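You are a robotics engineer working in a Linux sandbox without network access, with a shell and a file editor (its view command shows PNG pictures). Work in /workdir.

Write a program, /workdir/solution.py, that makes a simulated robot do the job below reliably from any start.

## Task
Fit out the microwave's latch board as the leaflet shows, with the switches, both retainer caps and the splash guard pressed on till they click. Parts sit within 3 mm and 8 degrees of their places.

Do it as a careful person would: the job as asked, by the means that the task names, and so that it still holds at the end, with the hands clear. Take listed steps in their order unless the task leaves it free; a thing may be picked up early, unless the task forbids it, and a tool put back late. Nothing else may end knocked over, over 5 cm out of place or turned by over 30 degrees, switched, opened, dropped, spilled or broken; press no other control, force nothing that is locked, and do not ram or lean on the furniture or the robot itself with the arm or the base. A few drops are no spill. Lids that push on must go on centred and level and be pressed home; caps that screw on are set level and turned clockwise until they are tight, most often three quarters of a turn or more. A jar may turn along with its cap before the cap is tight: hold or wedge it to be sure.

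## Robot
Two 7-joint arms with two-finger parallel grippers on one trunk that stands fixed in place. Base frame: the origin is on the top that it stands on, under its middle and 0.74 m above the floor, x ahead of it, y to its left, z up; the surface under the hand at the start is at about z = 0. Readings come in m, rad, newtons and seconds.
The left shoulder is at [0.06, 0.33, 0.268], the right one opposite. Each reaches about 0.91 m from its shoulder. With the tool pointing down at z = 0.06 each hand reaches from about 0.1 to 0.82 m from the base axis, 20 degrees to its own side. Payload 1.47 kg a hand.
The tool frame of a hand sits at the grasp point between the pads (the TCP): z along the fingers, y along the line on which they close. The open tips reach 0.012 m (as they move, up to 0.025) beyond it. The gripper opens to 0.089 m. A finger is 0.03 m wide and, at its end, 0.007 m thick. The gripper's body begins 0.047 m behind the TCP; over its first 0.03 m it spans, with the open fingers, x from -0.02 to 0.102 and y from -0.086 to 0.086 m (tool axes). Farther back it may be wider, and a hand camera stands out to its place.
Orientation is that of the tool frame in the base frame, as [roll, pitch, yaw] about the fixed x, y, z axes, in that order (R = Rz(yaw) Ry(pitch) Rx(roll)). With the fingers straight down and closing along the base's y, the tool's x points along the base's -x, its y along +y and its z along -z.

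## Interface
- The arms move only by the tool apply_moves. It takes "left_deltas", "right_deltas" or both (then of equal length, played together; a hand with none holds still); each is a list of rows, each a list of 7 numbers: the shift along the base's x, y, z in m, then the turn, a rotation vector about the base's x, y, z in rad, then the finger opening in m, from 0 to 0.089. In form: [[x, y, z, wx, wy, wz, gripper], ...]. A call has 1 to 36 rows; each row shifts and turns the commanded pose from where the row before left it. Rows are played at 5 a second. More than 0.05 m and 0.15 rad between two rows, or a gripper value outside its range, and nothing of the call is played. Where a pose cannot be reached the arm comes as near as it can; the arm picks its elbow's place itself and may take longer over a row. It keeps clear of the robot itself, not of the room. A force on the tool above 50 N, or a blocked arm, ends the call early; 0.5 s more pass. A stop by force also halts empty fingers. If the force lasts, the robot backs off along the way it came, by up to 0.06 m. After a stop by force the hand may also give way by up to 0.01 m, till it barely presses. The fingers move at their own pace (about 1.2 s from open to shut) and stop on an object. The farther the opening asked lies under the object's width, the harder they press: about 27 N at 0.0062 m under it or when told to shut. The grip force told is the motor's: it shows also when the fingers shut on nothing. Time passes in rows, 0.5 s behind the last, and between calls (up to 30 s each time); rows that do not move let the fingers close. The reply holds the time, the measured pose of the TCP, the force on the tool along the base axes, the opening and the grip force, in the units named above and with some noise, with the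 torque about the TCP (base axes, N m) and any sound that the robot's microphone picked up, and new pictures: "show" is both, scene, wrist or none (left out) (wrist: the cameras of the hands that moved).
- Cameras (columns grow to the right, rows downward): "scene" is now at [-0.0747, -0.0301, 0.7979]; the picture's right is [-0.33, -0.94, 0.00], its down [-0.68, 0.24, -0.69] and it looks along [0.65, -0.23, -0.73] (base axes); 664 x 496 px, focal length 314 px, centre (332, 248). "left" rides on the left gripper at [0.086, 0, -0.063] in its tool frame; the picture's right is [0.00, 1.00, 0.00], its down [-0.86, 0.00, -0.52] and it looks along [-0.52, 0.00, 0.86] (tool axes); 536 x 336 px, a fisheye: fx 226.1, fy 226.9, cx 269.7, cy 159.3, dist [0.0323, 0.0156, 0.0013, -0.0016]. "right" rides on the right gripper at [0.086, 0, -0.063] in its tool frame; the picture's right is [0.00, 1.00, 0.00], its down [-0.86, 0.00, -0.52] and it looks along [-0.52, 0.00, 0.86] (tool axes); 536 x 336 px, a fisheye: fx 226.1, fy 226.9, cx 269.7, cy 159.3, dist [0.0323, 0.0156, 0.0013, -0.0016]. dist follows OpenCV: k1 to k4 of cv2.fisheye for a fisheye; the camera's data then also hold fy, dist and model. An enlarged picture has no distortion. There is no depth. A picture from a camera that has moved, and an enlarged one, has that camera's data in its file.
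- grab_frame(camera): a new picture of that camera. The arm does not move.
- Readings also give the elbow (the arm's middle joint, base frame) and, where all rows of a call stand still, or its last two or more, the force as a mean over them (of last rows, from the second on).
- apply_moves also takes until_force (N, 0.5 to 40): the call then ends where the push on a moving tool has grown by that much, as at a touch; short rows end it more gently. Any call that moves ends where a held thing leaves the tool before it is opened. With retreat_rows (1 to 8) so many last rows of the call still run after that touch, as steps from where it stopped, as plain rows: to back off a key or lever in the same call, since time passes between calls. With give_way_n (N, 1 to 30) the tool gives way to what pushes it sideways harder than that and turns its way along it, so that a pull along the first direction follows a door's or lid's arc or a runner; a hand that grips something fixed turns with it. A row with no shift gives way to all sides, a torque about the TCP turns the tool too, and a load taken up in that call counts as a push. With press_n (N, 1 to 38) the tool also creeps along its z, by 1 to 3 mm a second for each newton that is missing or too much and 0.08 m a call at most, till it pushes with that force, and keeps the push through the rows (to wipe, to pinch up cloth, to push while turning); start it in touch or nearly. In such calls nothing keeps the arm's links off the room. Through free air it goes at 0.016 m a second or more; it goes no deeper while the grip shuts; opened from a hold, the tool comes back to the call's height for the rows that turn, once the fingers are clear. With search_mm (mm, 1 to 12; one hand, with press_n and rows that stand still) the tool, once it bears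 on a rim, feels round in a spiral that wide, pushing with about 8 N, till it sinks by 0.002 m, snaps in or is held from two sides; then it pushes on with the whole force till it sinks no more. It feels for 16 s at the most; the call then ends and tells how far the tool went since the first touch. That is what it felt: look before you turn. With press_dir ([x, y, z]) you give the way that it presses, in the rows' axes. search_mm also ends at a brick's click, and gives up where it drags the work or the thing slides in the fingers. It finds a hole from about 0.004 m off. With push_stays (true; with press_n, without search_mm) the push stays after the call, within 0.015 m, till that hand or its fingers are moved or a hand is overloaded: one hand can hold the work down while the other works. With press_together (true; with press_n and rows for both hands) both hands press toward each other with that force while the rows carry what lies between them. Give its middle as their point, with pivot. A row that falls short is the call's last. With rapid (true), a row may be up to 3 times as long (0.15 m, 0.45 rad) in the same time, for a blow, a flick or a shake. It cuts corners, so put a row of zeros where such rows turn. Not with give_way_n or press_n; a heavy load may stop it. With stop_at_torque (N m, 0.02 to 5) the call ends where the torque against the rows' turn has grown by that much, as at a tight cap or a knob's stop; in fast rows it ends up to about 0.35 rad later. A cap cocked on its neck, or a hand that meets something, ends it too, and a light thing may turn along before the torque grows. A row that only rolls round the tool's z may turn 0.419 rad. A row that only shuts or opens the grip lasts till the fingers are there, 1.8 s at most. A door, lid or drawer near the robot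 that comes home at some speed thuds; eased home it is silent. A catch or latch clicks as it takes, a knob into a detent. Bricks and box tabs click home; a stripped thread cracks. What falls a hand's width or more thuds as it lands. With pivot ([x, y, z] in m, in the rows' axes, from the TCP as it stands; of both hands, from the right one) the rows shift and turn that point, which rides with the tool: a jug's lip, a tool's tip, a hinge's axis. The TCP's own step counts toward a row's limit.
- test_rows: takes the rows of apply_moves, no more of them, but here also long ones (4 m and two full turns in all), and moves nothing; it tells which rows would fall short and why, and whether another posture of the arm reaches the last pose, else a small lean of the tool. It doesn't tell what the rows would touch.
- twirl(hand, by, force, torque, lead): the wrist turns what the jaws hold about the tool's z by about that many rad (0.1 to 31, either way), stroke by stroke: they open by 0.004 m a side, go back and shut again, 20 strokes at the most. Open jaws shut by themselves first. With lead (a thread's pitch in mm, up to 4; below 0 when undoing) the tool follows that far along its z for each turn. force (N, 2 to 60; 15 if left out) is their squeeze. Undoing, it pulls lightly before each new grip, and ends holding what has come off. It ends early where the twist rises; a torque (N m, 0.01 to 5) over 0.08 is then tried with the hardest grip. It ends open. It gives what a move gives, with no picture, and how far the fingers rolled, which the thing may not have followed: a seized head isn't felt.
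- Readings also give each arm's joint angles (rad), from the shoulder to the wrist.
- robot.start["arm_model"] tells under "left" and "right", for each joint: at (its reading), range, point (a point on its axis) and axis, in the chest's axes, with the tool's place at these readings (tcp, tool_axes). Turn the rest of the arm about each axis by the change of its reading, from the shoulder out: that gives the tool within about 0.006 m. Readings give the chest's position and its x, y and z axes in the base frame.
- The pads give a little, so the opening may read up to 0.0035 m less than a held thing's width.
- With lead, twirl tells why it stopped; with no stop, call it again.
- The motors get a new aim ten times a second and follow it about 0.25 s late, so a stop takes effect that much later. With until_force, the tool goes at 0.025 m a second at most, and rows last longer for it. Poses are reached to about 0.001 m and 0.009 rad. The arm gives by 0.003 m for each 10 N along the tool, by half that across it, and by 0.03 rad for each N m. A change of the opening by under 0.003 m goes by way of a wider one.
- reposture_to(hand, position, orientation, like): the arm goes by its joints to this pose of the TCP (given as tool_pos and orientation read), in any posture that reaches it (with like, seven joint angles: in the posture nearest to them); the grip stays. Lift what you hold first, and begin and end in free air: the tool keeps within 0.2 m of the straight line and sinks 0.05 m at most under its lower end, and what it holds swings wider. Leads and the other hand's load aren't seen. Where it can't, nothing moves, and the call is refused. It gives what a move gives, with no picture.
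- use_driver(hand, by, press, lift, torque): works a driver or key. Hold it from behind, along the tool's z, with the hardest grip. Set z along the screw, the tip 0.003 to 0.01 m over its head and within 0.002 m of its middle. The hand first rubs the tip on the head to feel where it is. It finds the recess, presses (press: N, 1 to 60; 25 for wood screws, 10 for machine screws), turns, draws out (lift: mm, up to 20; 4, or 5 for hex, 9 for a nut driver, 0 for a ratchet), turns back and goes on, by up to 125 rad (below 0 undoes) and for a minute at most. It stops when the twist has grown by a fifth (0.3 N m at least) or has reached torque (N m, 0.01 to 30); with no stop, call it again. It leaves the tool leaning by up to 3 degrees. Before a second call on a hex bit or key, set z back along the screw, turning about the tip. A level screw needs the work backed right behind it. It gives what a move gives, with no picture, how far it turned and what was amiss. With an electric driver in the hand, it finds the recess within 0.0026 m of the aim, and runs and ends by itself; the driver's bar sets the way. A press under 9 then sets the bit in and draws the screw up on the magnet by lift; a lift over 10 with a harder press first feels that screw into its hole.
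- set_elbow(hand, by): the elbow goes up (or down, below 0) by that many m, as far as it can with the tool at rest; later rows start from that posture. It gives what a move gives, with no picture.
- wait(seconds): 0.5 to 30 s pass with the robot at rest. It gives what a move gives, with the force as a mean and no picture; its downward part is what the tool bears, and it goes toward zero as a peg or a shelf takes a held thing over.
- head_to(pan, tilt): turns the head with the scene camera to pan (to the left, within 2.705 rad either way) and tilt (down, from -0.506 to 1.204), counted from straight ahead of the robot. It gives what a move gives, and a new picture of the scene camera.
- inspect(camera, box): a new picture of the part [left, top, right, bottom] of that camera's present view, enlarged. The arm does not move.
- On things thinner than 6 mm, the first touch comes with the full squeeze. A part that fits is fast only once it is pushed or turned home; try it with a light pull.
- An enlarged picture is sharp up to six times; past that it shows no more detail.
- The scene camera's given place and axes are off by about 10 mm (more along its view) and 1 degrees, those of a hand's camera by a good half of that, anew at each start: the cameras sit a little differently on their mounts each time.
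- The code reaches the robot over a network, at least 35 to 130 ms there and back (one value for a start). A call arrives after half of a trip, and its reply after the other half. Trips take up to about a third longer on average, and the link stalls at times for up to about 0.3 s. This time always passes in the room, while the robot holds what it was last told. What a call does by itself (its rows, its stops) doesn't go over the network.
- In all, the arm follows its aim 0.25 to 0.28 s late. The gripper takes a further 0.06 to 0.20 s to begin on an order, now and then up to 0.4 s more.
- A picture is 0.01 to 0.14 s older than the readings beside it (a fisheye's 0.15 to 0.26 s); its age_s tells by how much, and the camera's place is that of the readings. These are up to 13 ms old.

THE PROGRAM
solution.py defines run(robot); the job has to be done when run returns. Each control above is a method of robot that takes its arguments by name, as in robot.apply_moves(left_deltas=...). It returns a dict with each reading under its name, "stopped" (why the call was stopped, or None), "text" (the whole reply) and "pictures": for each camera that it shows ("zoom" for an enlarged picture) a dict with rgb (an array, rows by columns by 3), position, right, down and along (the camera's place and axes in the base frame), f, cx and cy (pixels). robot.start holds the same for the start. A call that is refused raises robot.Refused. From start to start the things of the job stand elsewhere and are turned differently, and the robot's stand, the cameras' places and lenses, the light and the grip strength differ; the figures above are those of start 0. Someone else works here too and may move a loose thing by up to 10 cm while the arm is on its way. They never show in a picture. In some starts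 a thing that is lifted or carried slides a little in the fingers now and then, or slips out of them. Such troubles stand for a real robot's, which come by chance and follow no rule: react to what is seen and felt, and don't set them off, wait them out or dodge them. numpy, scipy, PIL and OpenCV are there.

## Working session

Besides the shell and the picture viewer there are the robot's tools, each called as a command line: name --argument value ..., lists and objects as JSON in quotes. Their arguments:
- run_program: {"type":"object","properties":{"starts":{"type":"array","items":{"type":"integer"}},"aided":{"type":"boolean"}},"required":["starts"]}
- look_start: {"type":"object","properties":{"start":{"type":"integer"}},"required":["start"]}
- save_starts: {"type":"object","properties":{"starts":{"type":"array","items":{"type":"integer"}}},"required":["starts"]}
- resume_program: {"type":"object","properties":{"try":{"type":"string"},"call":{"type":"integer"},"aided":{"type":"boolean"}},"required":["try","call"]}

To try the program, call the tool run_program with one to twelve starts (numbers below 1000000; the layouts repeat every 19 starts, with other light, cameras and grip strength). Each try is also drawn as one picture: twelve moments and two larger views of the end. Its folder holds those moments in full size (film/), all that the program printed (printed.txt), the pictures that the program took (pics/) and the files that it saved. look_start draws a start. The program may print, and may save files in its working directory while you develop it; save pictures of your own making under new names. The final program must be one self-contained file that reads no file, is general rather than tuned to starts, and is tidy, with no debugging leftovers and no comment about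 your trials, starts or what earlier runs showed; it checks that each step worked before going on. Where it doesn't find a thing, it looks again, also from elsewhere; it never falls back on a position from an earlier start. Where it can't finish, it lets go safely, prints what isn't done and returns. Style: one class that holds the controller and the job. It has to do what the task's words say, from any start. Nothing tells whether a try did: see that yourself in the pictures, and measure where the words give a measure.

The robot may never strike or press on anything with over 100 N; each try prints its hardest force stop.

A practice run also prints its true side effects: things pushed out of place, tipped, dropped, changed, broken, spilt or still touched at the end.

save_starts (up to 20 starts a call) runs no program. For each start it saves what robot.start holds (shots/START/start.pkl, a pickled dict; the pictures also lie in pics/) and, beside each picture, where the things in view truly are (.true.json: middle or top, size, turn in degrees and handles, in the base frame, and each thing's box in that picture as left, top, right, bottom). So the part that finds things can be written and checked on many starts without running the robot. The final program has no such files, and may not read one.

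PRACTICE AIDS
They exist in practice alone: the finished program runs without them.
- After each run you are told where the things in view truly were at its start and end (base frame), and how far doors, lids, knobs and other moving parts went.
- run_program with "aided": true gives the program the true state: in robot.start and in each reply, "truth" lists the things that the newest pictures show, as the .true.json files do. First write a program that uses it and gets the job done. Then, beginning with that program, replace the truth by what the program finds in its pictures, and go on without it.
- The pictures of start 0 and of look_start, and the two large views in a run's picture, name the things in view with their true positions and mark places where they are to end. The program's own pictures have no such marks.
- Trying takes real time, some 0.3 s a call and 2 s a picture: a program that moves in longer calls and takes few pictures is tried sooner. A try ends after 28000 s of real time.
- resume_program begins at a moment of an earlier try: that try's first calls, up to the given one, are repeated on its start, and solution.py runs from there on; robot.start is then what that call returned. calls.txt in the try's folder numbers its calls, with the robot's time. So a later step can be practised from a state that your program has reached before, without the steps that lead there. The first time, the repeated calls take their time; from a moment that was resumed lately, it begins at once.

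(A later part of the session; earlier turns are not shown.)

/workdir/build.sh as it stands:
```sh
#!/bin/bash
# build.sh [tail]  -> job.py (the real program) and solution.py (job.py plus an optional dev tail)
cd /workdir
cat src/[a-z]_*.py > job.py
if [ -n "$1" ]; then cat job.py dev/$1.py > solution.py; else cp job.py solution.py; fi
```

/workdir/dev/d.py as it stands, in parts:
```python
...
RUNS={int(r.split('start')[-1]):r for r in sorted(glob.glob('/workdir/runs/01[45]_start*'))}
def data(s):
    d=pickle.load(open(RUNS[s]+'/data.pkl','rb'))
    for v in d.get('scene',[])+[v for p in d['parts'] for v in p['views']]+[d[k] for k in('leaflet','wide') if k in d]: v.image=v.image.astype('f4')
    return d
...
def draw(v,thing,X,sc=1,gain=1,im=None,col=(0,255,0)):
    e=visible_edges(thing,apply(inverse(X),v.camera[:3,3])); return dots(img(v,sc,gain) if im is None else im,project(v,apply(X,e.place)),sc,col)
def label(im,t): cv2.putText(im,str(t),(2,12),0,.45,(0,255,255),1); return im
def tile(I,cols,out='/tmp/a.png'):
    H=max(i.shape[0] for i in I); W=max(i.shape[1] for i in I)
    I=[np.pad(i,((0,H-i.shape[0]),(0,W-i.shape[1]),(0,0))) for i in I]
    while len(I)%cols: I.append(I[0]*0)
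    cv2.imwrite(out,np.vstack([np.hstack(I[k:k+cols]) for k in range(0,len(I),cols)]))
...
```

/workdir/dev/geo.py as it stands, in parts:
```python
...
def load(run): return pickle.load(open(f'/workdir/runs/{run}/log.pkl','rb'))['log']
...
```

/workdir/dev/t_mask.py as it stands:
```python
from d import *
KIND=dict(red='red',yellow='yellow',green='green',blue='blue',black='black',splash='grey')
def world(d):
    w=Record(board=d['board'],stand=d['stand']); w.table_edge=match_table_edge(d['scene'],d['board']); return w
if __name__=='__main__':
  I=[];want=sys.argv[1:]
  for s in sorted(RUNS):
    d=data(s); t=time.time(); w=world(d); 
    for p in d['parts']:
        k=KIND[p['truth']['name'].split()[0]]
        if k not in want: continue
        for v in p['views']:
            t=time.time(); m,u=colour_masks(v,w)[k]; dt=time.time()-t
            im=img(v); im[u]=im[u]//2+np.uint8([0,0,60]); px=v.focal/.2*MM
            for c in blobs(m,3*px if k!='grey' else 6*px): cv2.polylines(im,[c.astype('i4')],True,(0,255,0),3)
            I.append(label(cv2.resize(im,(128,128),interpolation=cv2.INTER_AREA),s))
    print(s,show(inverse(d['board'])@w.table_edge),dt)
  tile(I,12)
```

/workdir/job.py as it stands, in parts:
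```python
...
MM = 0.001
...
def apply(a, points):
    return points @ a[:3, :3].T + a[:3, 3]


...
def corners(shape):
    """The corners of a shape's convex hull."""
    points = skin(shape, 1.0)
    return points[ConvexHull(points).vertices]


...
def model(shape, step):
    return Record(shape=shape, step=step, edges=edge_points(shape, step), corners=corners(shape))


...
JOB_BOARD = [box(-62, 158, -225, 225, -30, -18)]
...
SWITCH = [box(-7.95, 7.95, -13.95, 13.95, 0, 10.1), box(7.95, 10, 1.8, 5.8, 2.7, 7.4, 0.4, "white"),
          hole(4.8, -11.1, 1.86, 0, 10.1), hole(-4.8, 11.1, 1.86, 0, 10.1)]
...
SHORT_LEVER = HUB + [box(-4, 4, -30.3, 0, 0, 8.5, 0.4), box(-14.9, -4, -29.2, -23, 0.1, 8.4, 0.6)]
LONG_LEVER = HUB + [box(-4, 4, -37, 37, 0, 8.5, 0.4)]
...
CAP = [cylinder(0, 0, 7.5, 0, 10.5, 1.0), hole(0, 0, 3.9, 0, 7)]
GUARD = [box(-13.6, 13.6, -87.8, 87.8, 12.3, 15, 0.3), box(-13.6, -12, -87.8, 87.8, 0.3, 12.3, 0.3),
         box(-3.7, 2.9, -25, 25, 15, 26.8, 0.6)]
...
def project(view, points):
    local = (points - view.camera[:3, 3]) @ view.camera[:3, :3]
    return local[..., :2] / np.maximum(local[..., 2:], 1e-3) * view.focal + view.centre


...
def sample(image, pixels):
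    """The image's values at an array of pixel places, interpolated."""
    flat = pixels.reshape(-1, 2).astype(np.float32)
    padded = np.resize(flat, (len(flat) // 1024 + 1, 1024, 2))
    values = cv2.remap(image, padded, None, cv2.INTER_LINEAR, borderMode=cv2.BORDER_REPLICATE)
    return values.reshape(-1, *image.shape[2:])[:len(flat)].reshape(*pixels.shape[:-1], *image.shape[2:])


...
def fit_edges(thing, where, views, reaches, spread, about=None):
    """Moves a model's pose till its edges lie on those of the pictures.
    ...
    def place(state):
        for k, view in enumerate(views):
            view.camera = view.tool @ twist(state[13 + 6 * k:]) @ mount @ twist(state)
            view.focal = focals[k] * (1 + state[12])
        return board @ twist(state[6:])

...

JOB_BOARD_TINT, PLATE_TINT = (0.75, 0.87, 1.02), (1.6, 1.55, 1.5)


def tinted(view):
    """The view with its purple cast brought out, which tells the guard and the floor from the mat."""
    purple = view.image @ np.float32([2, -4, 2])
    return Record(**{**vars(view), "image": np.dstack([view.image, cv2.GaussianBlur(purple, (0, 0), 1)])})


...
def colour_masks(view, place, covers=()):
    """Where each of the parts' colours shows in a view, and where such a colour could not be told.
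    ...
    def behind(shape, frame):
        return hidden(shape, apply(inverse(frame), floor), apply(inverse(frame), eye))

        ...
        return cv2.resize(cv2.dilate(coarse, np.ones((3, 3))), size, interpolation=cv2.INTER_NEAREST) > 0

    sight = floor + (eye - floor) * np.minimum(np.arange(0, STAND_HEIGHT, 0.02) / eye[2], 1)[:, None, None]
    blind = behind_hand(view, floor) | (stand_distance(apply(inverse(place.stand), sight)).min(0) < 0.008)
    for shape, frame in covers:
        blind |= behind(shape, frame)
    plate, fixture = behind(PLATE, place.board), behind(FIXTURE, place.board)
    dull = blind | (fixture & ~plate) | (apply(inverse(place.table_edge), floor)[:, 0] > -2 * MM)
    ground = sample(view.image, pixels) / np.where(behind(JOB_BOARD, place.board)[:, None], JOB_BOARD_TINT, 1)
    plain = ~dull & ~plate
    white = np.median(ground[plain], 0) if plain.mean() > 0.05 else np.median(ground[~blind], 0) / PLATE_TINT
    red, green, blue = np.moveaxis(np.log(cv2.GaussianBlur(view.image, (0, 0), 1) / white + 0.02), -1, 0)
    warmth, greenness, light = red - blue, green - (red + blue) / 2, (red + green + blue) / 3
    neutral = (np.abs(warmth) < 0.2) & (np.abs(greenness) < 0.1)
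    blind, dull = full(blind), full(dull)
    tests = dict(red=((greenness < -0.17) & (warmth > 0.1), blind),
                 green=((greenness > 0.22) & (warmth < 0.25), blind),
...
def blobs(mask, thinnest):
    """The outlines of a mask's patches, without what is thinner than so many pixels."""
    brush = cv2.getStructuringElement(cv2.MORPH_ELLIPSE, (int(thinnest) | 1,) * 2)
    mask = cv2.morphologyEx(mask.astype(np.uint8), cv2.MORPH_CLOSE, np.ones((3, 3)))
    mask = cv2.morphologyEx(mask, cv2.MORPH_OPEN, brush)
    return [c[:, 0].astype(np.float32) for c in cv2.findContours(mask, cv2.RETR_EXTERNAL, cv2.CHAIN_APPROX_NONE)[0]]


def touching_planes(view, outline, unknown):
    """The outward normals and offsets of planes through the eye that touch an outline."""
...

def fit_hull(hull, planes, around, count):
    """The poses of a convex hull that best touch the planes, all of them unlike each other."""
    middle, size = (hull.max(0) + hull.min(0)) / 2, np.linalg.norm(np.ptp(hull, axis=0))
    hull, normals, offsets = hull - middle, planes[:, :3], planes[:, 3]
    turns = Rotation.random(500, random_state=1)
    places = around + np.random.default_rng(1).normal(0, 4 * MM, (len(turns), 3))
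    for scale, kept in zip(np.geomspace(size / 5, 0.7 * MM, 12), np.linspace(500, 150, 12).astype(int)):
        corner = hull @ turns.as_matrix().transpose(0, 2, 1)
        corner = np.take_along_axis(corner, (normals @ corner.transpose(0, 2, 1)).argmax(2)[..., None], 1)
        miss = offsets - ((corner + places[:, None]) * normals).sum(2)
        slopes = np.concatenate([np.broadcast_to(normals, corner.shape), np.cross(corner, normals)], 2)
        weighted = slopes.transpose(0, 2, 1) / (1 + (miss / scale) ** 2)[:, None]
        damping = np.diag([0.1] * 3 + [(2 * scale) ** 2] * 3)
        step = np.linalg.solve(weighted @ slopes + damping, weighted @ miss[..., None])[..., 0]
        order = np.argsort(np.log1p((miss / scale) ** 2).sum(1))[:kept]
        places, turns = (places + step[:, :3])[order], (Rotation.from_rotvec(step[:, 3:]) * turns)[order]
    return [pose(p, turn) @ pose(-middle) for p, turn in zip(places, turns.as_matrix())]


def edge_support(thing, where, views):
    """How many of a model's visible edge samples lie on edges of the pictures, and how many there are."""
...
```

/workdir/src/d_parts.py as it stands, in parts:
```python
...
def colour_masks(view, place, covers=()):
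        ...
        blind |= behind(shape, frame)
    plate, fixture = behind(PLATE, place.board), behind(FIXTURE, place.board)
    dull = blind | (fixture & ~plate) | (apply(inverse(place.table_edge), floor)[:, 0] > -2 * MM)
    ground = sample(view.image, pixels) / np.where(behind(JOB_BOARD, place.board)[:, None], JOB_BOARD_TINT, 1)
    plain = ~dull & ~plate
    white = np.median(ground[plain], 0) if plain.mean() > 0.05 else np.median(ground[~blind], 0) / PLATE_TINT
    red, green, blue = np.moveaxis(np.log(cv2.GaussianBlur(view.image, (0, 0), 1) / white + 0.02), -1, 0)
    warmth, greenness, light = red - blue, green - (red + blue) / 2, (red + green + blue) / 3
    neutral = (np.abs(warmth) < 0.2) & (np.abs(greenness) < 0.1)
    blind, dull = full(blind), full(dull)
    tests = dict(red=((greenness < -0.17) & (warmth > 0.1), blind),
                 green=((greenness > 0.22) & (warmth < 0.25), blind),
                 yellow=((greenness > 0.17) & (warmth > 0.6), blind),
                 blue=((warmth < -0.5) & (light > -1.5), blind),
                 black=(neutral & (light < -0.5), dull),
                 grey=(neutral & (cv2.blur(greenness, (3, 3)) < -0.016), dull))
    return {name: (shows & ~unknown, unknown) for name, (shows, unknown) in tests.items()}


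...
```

View /tmp/a.png

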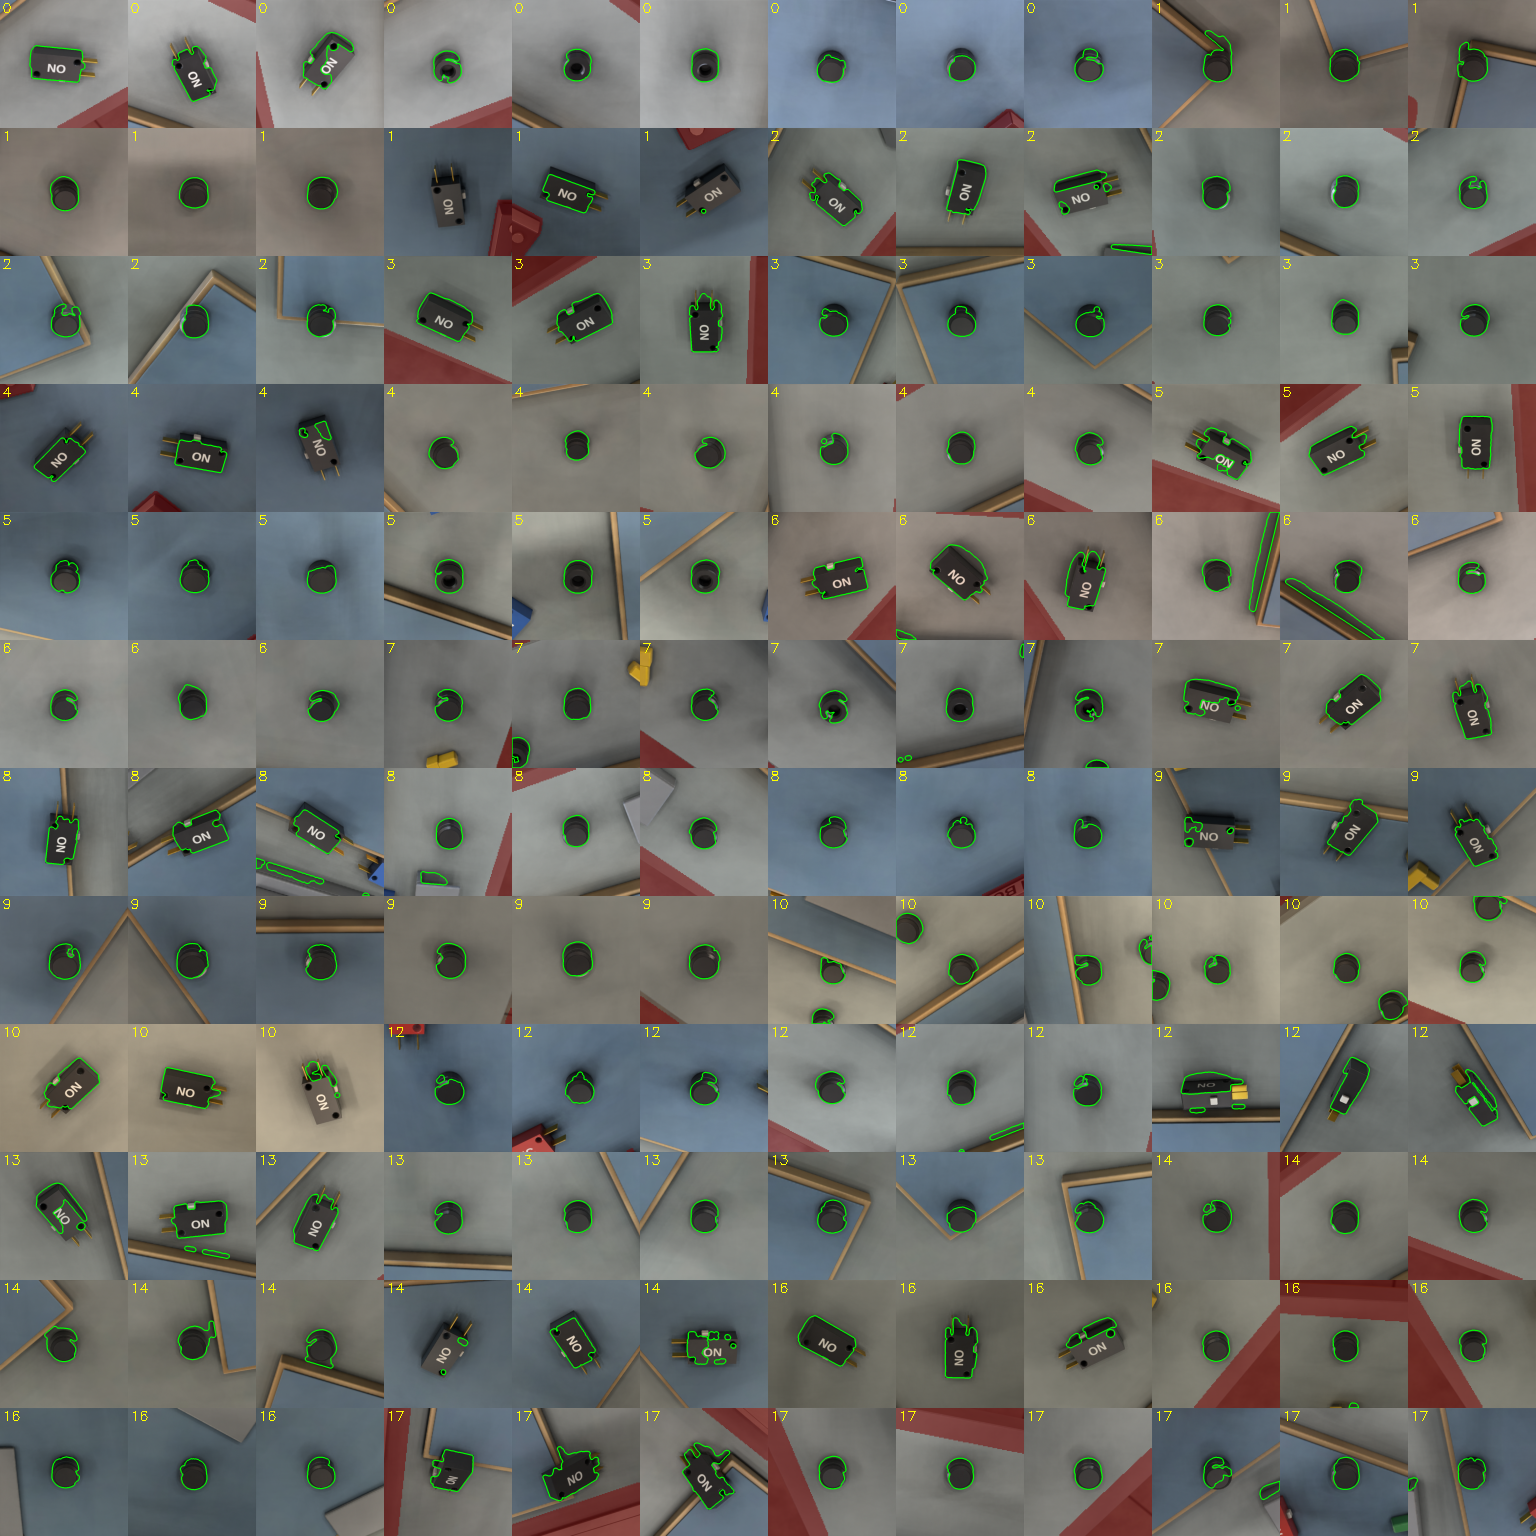

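```bash
cd /workdir && python - <<'E'
p='src/d_parts.py'; s=open(p).read()
s=s.replace("""    neutral = (np.abs(warmth) < 0.2) & (np.abs(greenness) < 0.1)
""","""    neutral = (np.abs(warmth) < 0.2) & (np.abs(greenness) < 0.1)
    purple = neutral & (cv2.blur(greenness, (3, 3)) < -0.016)
""")
s=s.replace("black=(neutral & (light < -0.5), dull),","black=((purple & (light < -0.1)) | ((light < -0.85) & (warmth < 0.2)), dull),")
s=s.replace("grey=(neutral & (cv2.blur(greenness, (3, 3)) < -0.016), dull))","grey=(purple, dull))")
open(p,'w').write(s)
E
./build.sh; cd dev; python t_mask.py black >/dev/null; cp /tmp/a.png /tmp/b.png;  python t_mask.py grey blue >/dev/null
```

```text
(no output)
```

View /tmp/b.png

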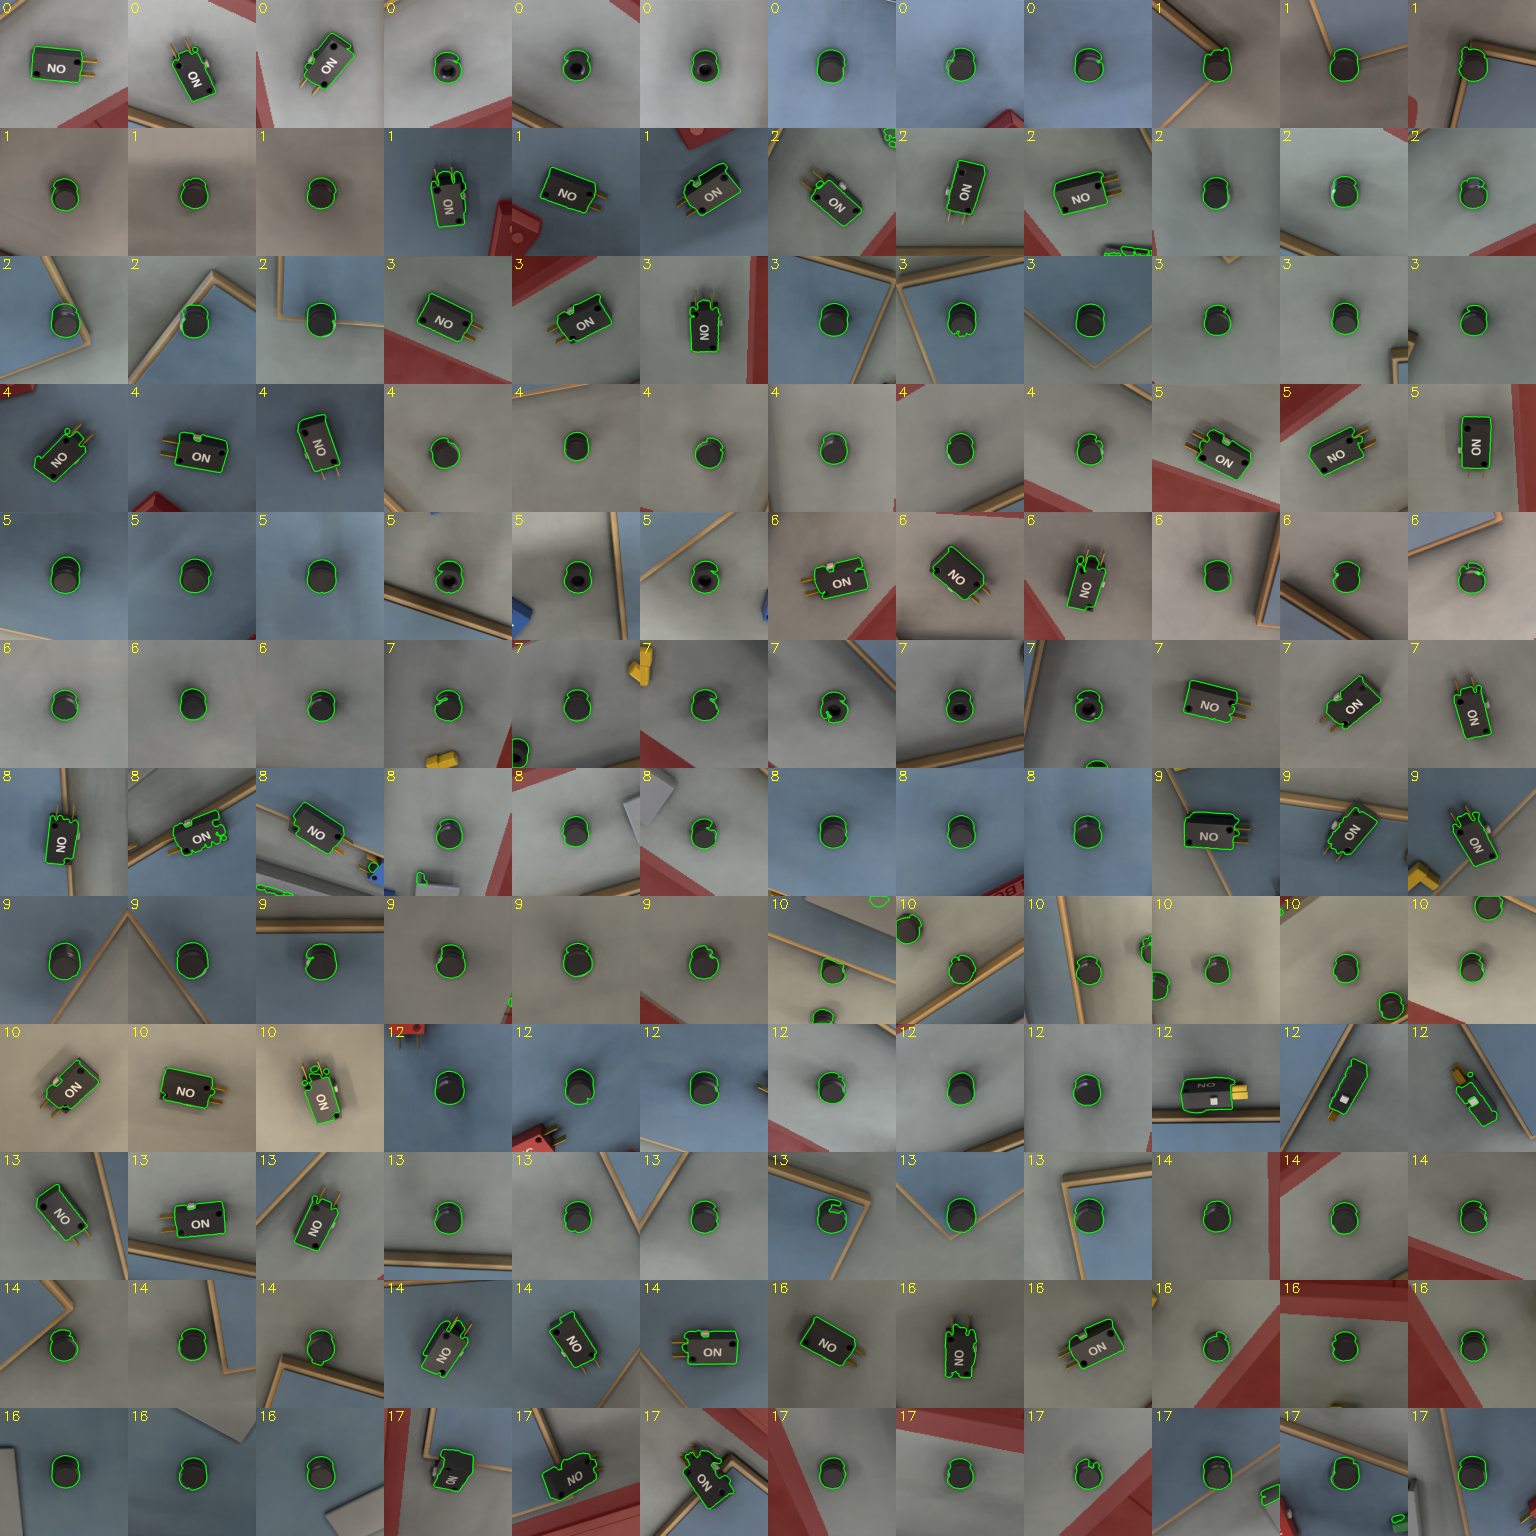

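View /tmp/a.png

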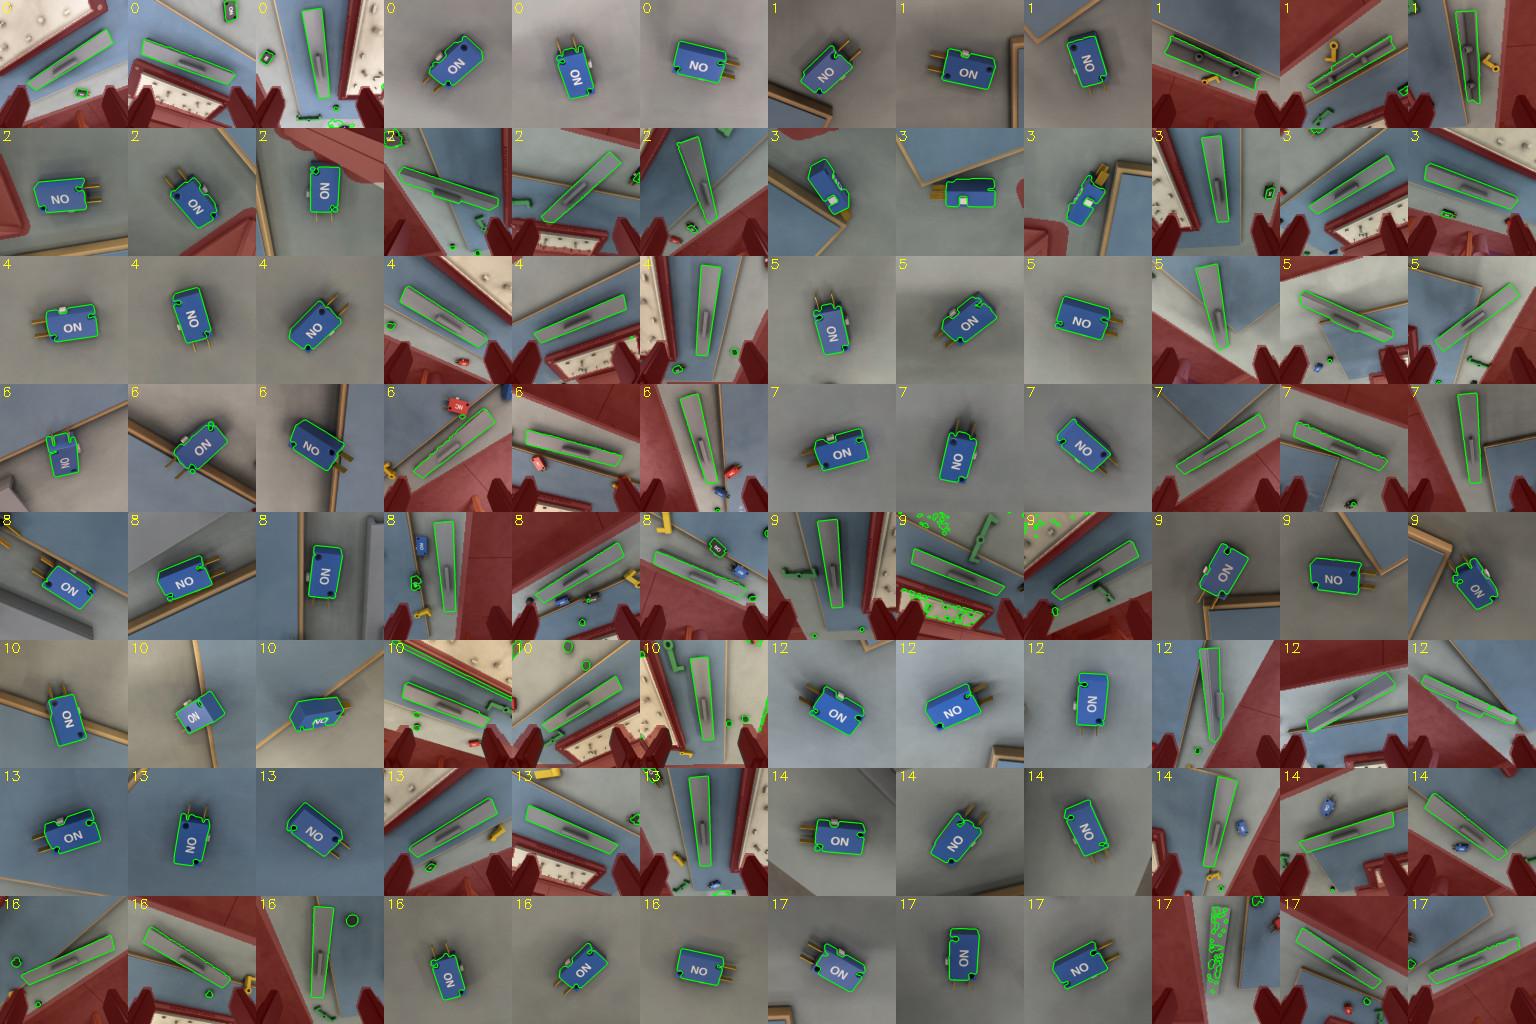

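```bash
cd /workdir && python - <<'E'
p='src/d_parts.py'; s=open(p).read()
a=s.index("    ground = sample(view.image, pixels)"); b=s.index("    neutral =")
s=s[:a]+'''    shades = np.log(cv2.GaussianBlur(view.image, (0, 0), 1) + 3) @ SHADES
    tints = np.where(plate[:, None], PLATE_TINT, np.where(behind(JOB_BOARD, place.board)[:, None], JOB_BOARD_TINT, 1))
    mat = np.median((sample(shades, pixels) - np.log(tints) @ SHADES)[~dull | dull.all()], 0)
    warmth, greenness, light = np.moveaxis(shades - mat, -1, 0)
'''+s[b:]
s=s.replace("JOB_BOARD_TINT, PLATE_TINT = (0.75, 0.87, 1.02), (1.6, 1.55, 1.5)\n","""JOB_BOARD_TINT, PLATE_TINT = (0.75, 0.875, 1.02), (1.6, 1.55, 1.5)
SHADES = np.float32([[1, 0, -1], [-0.5, 1, -0.5], [1 / 3, 1 / 3, 1 / 3]]).T
""")
s=s.replace('def fit_hull(hull, planes, around, count):\n    """The poses of a convex hull that best touch the planes, all of them unlike each other."""','def fit_hull(hull, planes, around):\n    """Poses in which a convex hull touches the planes, the best first."""')
s+='''

def likeness(kind, a, b):
    """How far apart the corners of a part are in two poses; a round part's spin does not count."""
    marks = kind.model.corners * ([0, 0, 1] if kind.round else 1)
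    return np.linalg.norm(apply(a, marks) - apply(b, marks), axis=1).max()


def search_pose(kind, views, place, around, covers=()):
    """The pose of a part that lies near a point, and the share of its edges that show there."""
    planes = []
    for view in views:
        mask, unknown = colour_masks(view, place, covers)[kind.colour]
        pixel = view.focal / np.linalg.norm(around - view.camera[:3, 3])
        spot = project(view, around)
        outlines = [c for c in blobs(mask, kind.thinnest * pixel)
                    if cv2.contourArea(c) > 0.15 * kind.area * pixel ** 2]
        if outlines:
            outline = min(outlines, key=lambda c: np.linalg.norm(c.mean(0) - spot))
            planes.append(touching_planes(view, outline, unknown))
    if len(planes) < 2 or sum(map(len, planes)) < 16:
        return None, 0
    views = [tinted(v) for v in views] if kind.colour == "grey" else views
    guesses = []
    for guess in fit_hull(kind.hull, np.vstack(planes), around):
        if len(guesses) < 14 and all(likeness(kind, guess, g) > 3.5 * MM for g in guesses):
            guesses.append(guess)
    for reaches, kept in (((2.0, 1.2), 4), ((1.0, 0.6, 0.4), 1)):
        guesses = [fit_edges(kind.model, g, views, np.array(reaches) * MM, [3 * MM] * 3 + [0.2] * 3) for g in guesses]
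        supports = np.array([edge_support(kind.model, g, views) for g in guesses])
        order = np.argsort(0.4 * supports[:, 1] - supports[:, 0])[:kept]
        DEBUG.append([(guesses[k], supports[k]) for k in np.argsort(0.4 * supports[:, 1] - supports[:, 0])])
        guesses = [guesses[k] for k in order]
    return guesses[0], supports[order[0], 0] / max(supports[order[0], 1], 1)


DEBUG = []


def kind_of(shape, colour, step, area, thinnest, is_round=False):
    return Record(model=model(shape, step * MM), hull=corners([s for s in shape if s.paint == "body"]),
                  colour=colour, area=area * MM ** 2, thinnest=thinnest * MM, round=is_round)


KINDS = dict(red=kind_of(SWITCH, "red", 1.2, 500, 2), blue=kind_of(SWITCH, "blue", 1.2, 500, 2),
             black=kind_of(SWITCH, "black", 1.2, 500, 3), cap=kind_of(CAP, "black", 1.0, 240, 3, True),
             yellow=kind_of(SHORT_LEVER, "yellow", 1.2, 450, 2), green=kind_of(LONG_LEVER, "green", 1.8, 900, 2),
             guard=kind_of(GUARD, "grey", 3, 5000, 6))
'''
open(p,'w').write(s)
E
./build.sh; cd dev; cat > t_pose.py <<'E'
from t_mask import *
import job
def kname(t): return 'cap' if 'cap' in t['name'] else 'guard' if 'guard' in t['name'] else t['name'].split()[0]
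if __name__=='__main__':
  want=sys.argv[1].split(','); S=[int(a) for a in sys.argv[2:]] or sorted(RUNS); I=[]; res={}
  rng=np.random.default_rng(0)
  for s in S:
    d=data(s); w=world(d)
    for n,p in enumerate(d['parts']):
        t=p['truth']; k=kname(t)
        if k not in want and want!=['all']: continue
        K=KINDS[k]; t0=time.time(); DEBUG.clear()
        X,q=search_pose(K,p['views'],w,np.array(t['centre'])+rng.normal(0,.003,3)); dt=time.time()-t0
        if X is None: print(s,k,'NONE'); continue
        c=K.model.corners; mid=apply(X,(c.max(0)+c.min(0))/2); yaw=np.degrees(np.arctan2(X[1,1],X[0,1]))
        tilt=np.degrees(np.arccos(X[2,2])); res[s,n]=X
        others=[o for o in DEBUG[0] if likeness(K,o[0],X)>.004]; sc=lambda o:o[1][0]-.4*o[1][1]
        print(f"{s:2d} {k:6s} q={q:.2f} d={(mid-t['centre'])*1000} tilt {tilt:5.1f}/{t['tilt']:3d} dyaw {(yaw-t['yaw']+180)%360-180:6.1f} low {apply(X,c)[:,2].min()*1000:5.1f} score {sc(DEBUG[0][0]):.0f} next {sc(others[0]) if others else 0:.0f} t={dt:.1f}", '<<<<' if abs(tilt-t['tilt'])>5 else '')
        I+=[label(cv2.resize(draw(v,K.model,X),(256,256),interpolation=cv2.INTER_AREA),s) for v in p['views']]
  tile(I[:36],6); pickle.dump(res,open(f'/tmp/poses_{sys.argv[1]}.pkl','wb'))
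E
export OMP_NUM_THREADS=1 OPENBLAS_NUM_THREADS=1; python t_pose.py guard,cap > /tmp/1.txt & python t_pose.py black,yellow > /tmp/2.txt; wait; cat /tmp/1.txt /tmp/2.txt
```

```text
 0 cap    q=0.65 d=[ 0.31 -0.28  0.98] tilt 177.9/180 dyaw  168.0 low   1.5 score 81 next 69 t=1.3 
 0 cap    q=0.74 d=[ 0.17  0.04 -0.38] tilt   1.1/  0 dyaw  -36.8 low  12.2 score 80 next 50 t=1.1 
 0 guard  q=0.74 d=[ 0.33  0.08 -0.48] tilt   1.7/  0 dyaw  180.0 low  12.1 score 239 next 239 t=1.3 
 1 cap    q=0.76 d=[-0.2   0.17 -0.57] tilt   0.7/  0 dyaw   98.1 low  12.1 score 96 next 68 t=1.3 
 1 cap    q=0.70 d=[ 0.28 -0.39 -0.5 ] tilt   0.8/  0 dyaw   22.7 low   0.1 score 78 next 54 t=1.0 
 1 guard  q=0.64 d=[-5.19  0.17  0.09] tilt  10.0/130 dyaw -179.9 low  -4.6 score 114 next 114 t=1.6 <<<<
 2 cap    q=0.78 d=[ 0.03  0.04 -1.12] tilt   0.8/  0 dyaw  178.3 low  -0.5 score 97 next 69 t=1.2 
 2 cap    q=0.61 d=[ 0.17  0.39 -1.72] tilt   2.5/  0 dyaw  145.6 low  10.7 score 52 next 44 t=1.2 
 2 guard  q=0.54 d=[ 0.14 -0.   -1.68] tilt  31.3/ 33 dyaw    0.2 low  -0.9 score 90 next 78 t=1.4 
 3 cap    q=0.60 d=[-0.12  0.04 -0.83] tilt   1.3/  0 dyaw   23.6 low  11.7 score 52 next 32 t=1.2 
 3 cap    q=0.80 d=[ 0.42  0.01 -1.42] tilt   1.5/  0 dyaw   -3.0 low  -0.9 score 109 next 87 t=1.2 
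 3 guard  q=0.64 d=[ 0.29 -0.01 -0.58] tilt   0.3/  0 dyaw -179.7 low  12.1 score 211 next 211 t=1.4 
 4 cap    q=0.77 d=[ 0.43  0.34 -0.65] tilt   0.0/  0 dyaw  151.5 low   0.1 score 96 next 66 t=1.1 
 4 cap    q=0.72 d=[ 0.03  0.34 -1.17] tilt   0.4/  0 dyaw  128.4 low  -0.5 score 85 next 62 t=1.0 
 4 guard  q=0.79 d=[ 0.55  0.22 -0.46] tilt   0.7/  0 dyaw    0.1 low  12.2 score 259 next 132 t=1.3 
 5 cap    q=0.84 d=[-0.09 -0.42 -0.65] tilt   0.2/  0 dyaw  -54.6 low  12.1 score 119 next 97 t=1.0 
 5 cap    q=0.76 d=[ 0.09 -0.07  0.6 ] tilt 178.8/180 dyaw  100.8 low   1.2 score 103 next 103 t=1.2 
 5 guard  q=0.79 d=[-0.44 -0.44  0.24] tilt  24.4/ 25 dyaw   -0.1 low   1.0 score 255 next 152 t=1.6 
 6 cap    q=0.70 d=[-0.15 -0.41 -0.23] tilt   1.0/  0 dyaw   81.4 low   0.4 score 78 next 56 t=1.1 
 6 guard  q=0.76 d=[ 0.24  0.04 -0.54] tilt   1.9/  0 dyaw    0.0 low  -0.3 score 229 next 177 t=1.6 
 6 cap    q=0.84 d=[ 0.06 -0.29 -0.53] tilt   0.5/  0 dyaw  100.6 low   0.2 score 119 next 97 t=1.5 
 7 cap    q=0.77 d=[-0.26 -0.41 -0.82] tilt   0.6/  0 dyaw  120.0 low  -0.1 score 96 next 75 t=1.2 
 7 cap    q=0.75 d=[0.01 0.48 0.71] tilt 178.4/180 dyaw  -54.3 low   1.3 score 104 next 103 t=1.4 
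 7 guard  q=0.71 d=[-0.61  0.4  -0.59] tilt   0.1/  0 dyaw    0.0 low   0.1 score 215 next 165 t=1.8 
 8 cap    q=0.83 d=[ 0.36 -0.07 -0.71] tilt   0.4/  0 dyaw   31.4 low  -0.0 score 117 next 94 t=1.1 
 8 cap    q=0.80 d=[-0.07  0.05 -0.77] tilt   0.4/  0 dyaw   17.3 low  11.9 score 107 next 85 t=1.4 
 8 guard  q=0.75 d=[ 0.41  0.28 -0.31] tilt   0.3/  0 dyaw    0.4 low   0.2 score 246 next 165 t=1.6 
 9 guard  q=0.79 d=[ 0.43 -0.13 -0.1 ] tilt   0.5/  0 dyaw    0.0 low  12.5 score 260 next 173 t=1.4 
 9 cap    q=0.70 d=[ 0.13 -0.08 -0.61] tilt   0.4/  0 dyaw  149.5 low  12.1 score 79 next 52 t=1.3 
 9 cap    q=0.70 d=[ 0.62 -0.34 -1.  ] tilt   1.0/  0 dyaw   38.3 low  -0.4 score 81 next 57 t=1.2 
10 cap    q=0.51 d=[-0.46 -0.8   7.61] tilt  26.6/  0 dyaw -166.6 low   5.6 score 24 next 19 t=1.5 <<<<
10 cap    q=0.55 d=[ 0.12 -1.03  7.72] tilt  21.5/  0 dyaw   17.3 low   6.1 score 35 next 28 t=1.4 <<<<
10 guard  q=0.43 d=[-0.6  -8.46 -2.18] tilt  22.0/  0 dyaw  178.8 low  -1.7 score 11 next -9 t=2.0 <<<<
12 cap    q=0.64 d=[ 0.42 -0.1  -1.71] tilt   2.5/  0 dyaw -128.3 low  10.7 score 62 next 39 t=1.3 
12 cap    q=0.80 d=[-0.48 -0.28 -0.66] tilt   1.5/  0 dyaw  -64.5 low  -0.1 score 106 next 82 t=1.2 
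12 guard  q=0.75 d=[ 0.3   0.55 -0.64] tilt  57.5/ 55 dyaw    0.6 low  -0.9 score 251 next 85 t=2.0 
13 guard  q=0.76 d=[ 0.45 -0.12  0.04] tilt   0.2/  0 dyaw   -0.1 low  12.6 score 233 next 191 t=1.6 
13 cap    q=0.71 d=[-0.22 -0.44 -0.22] tilt   0.5/  0 dyaw  108.8 low   0.5 score 83 next 62 t=1.4 
13 cap    q=0.82 d=[ 0.13 -0.19 -0.4 ] tilt   0.4/  0 dyaw -139.3 low  12.3 score 112 next 91 t=1.6 
14 cap    q=0.80 d=[-0.2   0.39 -1.  ] tilt   0.2/  0 dyaw    7.0 low  -0.3 score 104 next 79 t=1.6 
14 cap    q=0.77 d=[ 0.03 -0.02 -0.88] tilt   0.3/  0 dyaw   26.5 low  -0.2 score 97 next 71 t=1.2 
14 guard  q=0.76 d=[-0.73 -0.02 -0.5 ] tilt   0.8/  0 dyaw    0.5 low  12.0 score 237 next 160 t=1.4 
16 cap    q=0.78 d=[-0.21  0.11 -0.38] tilt   0.6/  0 dyaw  127.7 low   0.3 score 100 next 77 t=1.1 
16 cap    q=0.76 d=[-0.2  -0.14 -0.72] tilt   0.5/  0 dyaw -108.0 low  12.0 score 95 next 72 t=1.2 
16 guard  q=0.72 d=[ 0.34  0.2  -0.39] tilt   0.2/  0 dyaw    0.3 low   0.2 score 223 next 162 t=1.1 
17 cap    q=0.80 d=[ 0.05  0.35 -0.89] tilt   0.5/  0 dyaw  171.2 low  -0.2 score 108 next 83 t=1.2 
17 cap    q=0.82 d=[ 0.17  0.06 -0.85] tilt   0.3/  0 dyaw -179.2 low  11.9 score 109 next 83 t=1.2 
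17 guard  q=0.72 d=[ 0.37  0.17 -1.02] tilt   1.5/  0 dyaw  179.8 low  -0.5 score 238 next 194 t=2.0 
 0 yellow q=0.80 d=[ 0.12 -0.02  0.71] tilt  29.1/ 29 dyaw    0.1 low   0.5 score 219 next 57 t=1.5 
 0 black  q=0.84 d=[-0.48 -0.04  1.33] tilt   0.3/  0 dyaw    0.8 low   1.2 score 265 next 196 t=1.4 
 1 yellow q=0.80 d=[-0.45  0.21  0.45] tilt   0.5/  0 dyaw   -0.3 low   0.6 score 226 next 73 t=1.5 
 1 black  q=0.75 d=[-0.39  0.4   1.39] tilt   0.4/  0 dyaw   -0.3 low  13.3 score 208 next 153 t=1.7 
 2 yellow q=0.80 d=[-0.44 -0.07  0.3 ] tilt   1.3/  0 dyaw    0.0 low   0.4 score 224 next 9 t=1.6 
 2 black  q=0.80 d=[-0.4  -0.2   0.75] tilt   0.4/  0 dyaw   -0.5 low   0.6 score 251 next 188 t=1.6 
 3 black  q=0.61 d=[0.   0.06 0.35] tilt   0.8/  0 dyaw    0.4 low   0.1 score 89 next 57 t=1.7 
 3 yellow q=0.80 d=[-0.27  0.63  0.47] tilt   0.5/  0 dyaw    0.4 low  12.6 score 223 next 64 t=1.3 
 4 yellow q=0.70 d=[-0.02  0.59  0.4 ] tilt   0.8/  0 dyaw    0.3 low  12.5 score 172 next 50 t=1.4 
 4 black  q=0.82 d=[ 0.14 -0.64  0.58] tilt   0.5/  0 dyaw   -0.2 low  12.5 score 268 next 190 t=1.4 
 5 black  q=0.86 d=[0.59 0.2  0.45] tilt   0.3/  0 dyaw   -0.2 low   0.3 score 276 next 198 t=1.0 
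 5 yellow q=0.82 d=[ 0.26 -0.38  0.6 ] tilt   0.8/  0 dyaw    0.2 low  12.7 score 237 next 68 t=1.6 
 6 yellow q=0.70 d=[-0.47 -0.63  0.73] tilt   0.4/  0 dyaw   -0.6 low  12.8 score 167 next 40 t=1.9 
 6 black  q=0.75 d=[-0.08  0.12  0.95] tilt   0.7/  0 dyaw   -0.8 low   0.8 score 218 next 155 t=1.7 
 7 yellow q=0.82 d=[-0.62  0.36  0.78] tilt   0.2/  0 dyaw    0.3 low   1.0 score 240 next 86 t=1.5 
 7 black  q=0.69 d=[-0.32 -0.51  1.01] tilt   1.2/  0 dyaw    0.1 low   0.8 score 175 next 129 t=2.0 
 8 yellow q=0.83 d=[0.15 0.51 0.78] tilt   1.6/  0 dyaw   -0.5 low  12.8 score 244 next 78 t=1.5 
 8 black  q=0.77 d=[-0.32  0.38  0.99] tilt   0.2/  0 dyaw    0.4 low  12.9 score 238 next -13 t=1.8 
 9 yellow q=0.71 d=[ 0.09 -0.06  0.11] tilt   0.9/  0 dyaw    0.0 low  12.2 score 173 next 50 t=1.5 
 9 black  q=0.43 d=[-0.91 -2.55  1.53] tilt 128.4/  0 dyaw   -0.7 low   9.5 score 4 next -14 t=2.0 <<<<
10 yellow q=0.79 d=[0.44 0.29 0.29] tilt   0.2/  0 dyaw   -0.3 low  12.5 score 232 next 72 t=2.2 
10 black  q=0.84 d=[-0.26  0.44  0.54] tilt   0.1/  0 dyaw   -0.0 low   0.5 score 266 next 196 t=1.9 
12 yellow q=0.62 d=[ 0.27 -0.09  0.86] tilt   0.4/  0 dyaw    0.5 low   1.0 score 113 next 16 t=1.9 
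12 black  q=0.55 d=[-0.22  0.16  4.72] tilt  89.3/ 90 dyaw    0.4 low   4.2 score 70 next 56 t=1.9 
13 yellow q=0.75 d=[-0.28 -0.25  0.64] tilt  90.5/ 90 dyaw   -0.4 low   0.7 score 187 next 63 t=1.3 
13 black  q=0.83 d=[-0.31  0.05  0.99] tilt   0.1/  0 dyaw   -0.3 low   0.9 score 256 next 196 t=1.7 
14 yellow q=0.66 d=[-0.29  0.39  0.13] tilt  61.4/ 58 dyaw   -0.6 low   0.1 score 96 next 16 t=1.3 
14 black  q=0.68 d=[-0.47 -0.28  0.83] tilt   0.4/  0 dyaw   -0.1 low  12.7 score 158 next 105 t=1.9 
16 yellow q=0.78 d=[-0.23 -0.22  1.  ] tilt  38.2/ 38 dyaw    0.0 low   0.7 score 218 next 58 t=1.8 
16 black  q=0.74 d=[-0.13  0.54  0.59] tilt   0.7/  0 dyaw   -0.7 low   0.4 score 210 next 150 t=2.0 
17 yellow q=0.75 d=[ 0.11  0.53 -0.56] tilt  90.7/ 90 dyaw   -0.8 low  -0.1 score 190 next 64 t=1.5 
17 black  q=0.80 d=[0.12 0.34 0.61] tilt  37.6/ 38 dyaw   -0.9 low   0.2 score 236 next 173 t=2.0 
```

```bash
cd /workdir/dev; cat > t_ov.py <<'E'
from t_pose import *
res={}
for f in glob.glob('/tmp/poses_*.pkl'): res.update(pickle.load(open(f,'rb')))
I=[]
for a in sys.argv[1:]:
    s,k=a.split(':'); s=int(s); d=data(s)
    for n,p in enumerate(d['parts']):
        if kname(p['truth'])==k and (s,n) in res:
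            for v in p['views']:
                if k=='cap': I.append(label(draw(v,KINDS[k].model,res[s,n],2,2)[286:786,286:786],s))
                else: I.append(label(draw(v,KINDS[k].model,res[s,n],1,1.3),s))
            break
tile(I,3)
E
python t_ov.py 0:guard 1:guard 3:guard; cp /tmp/a.png /tmp/b.png; python t_ov.py 0:cap 5:cap 9:black
```

```text
(no output)
```

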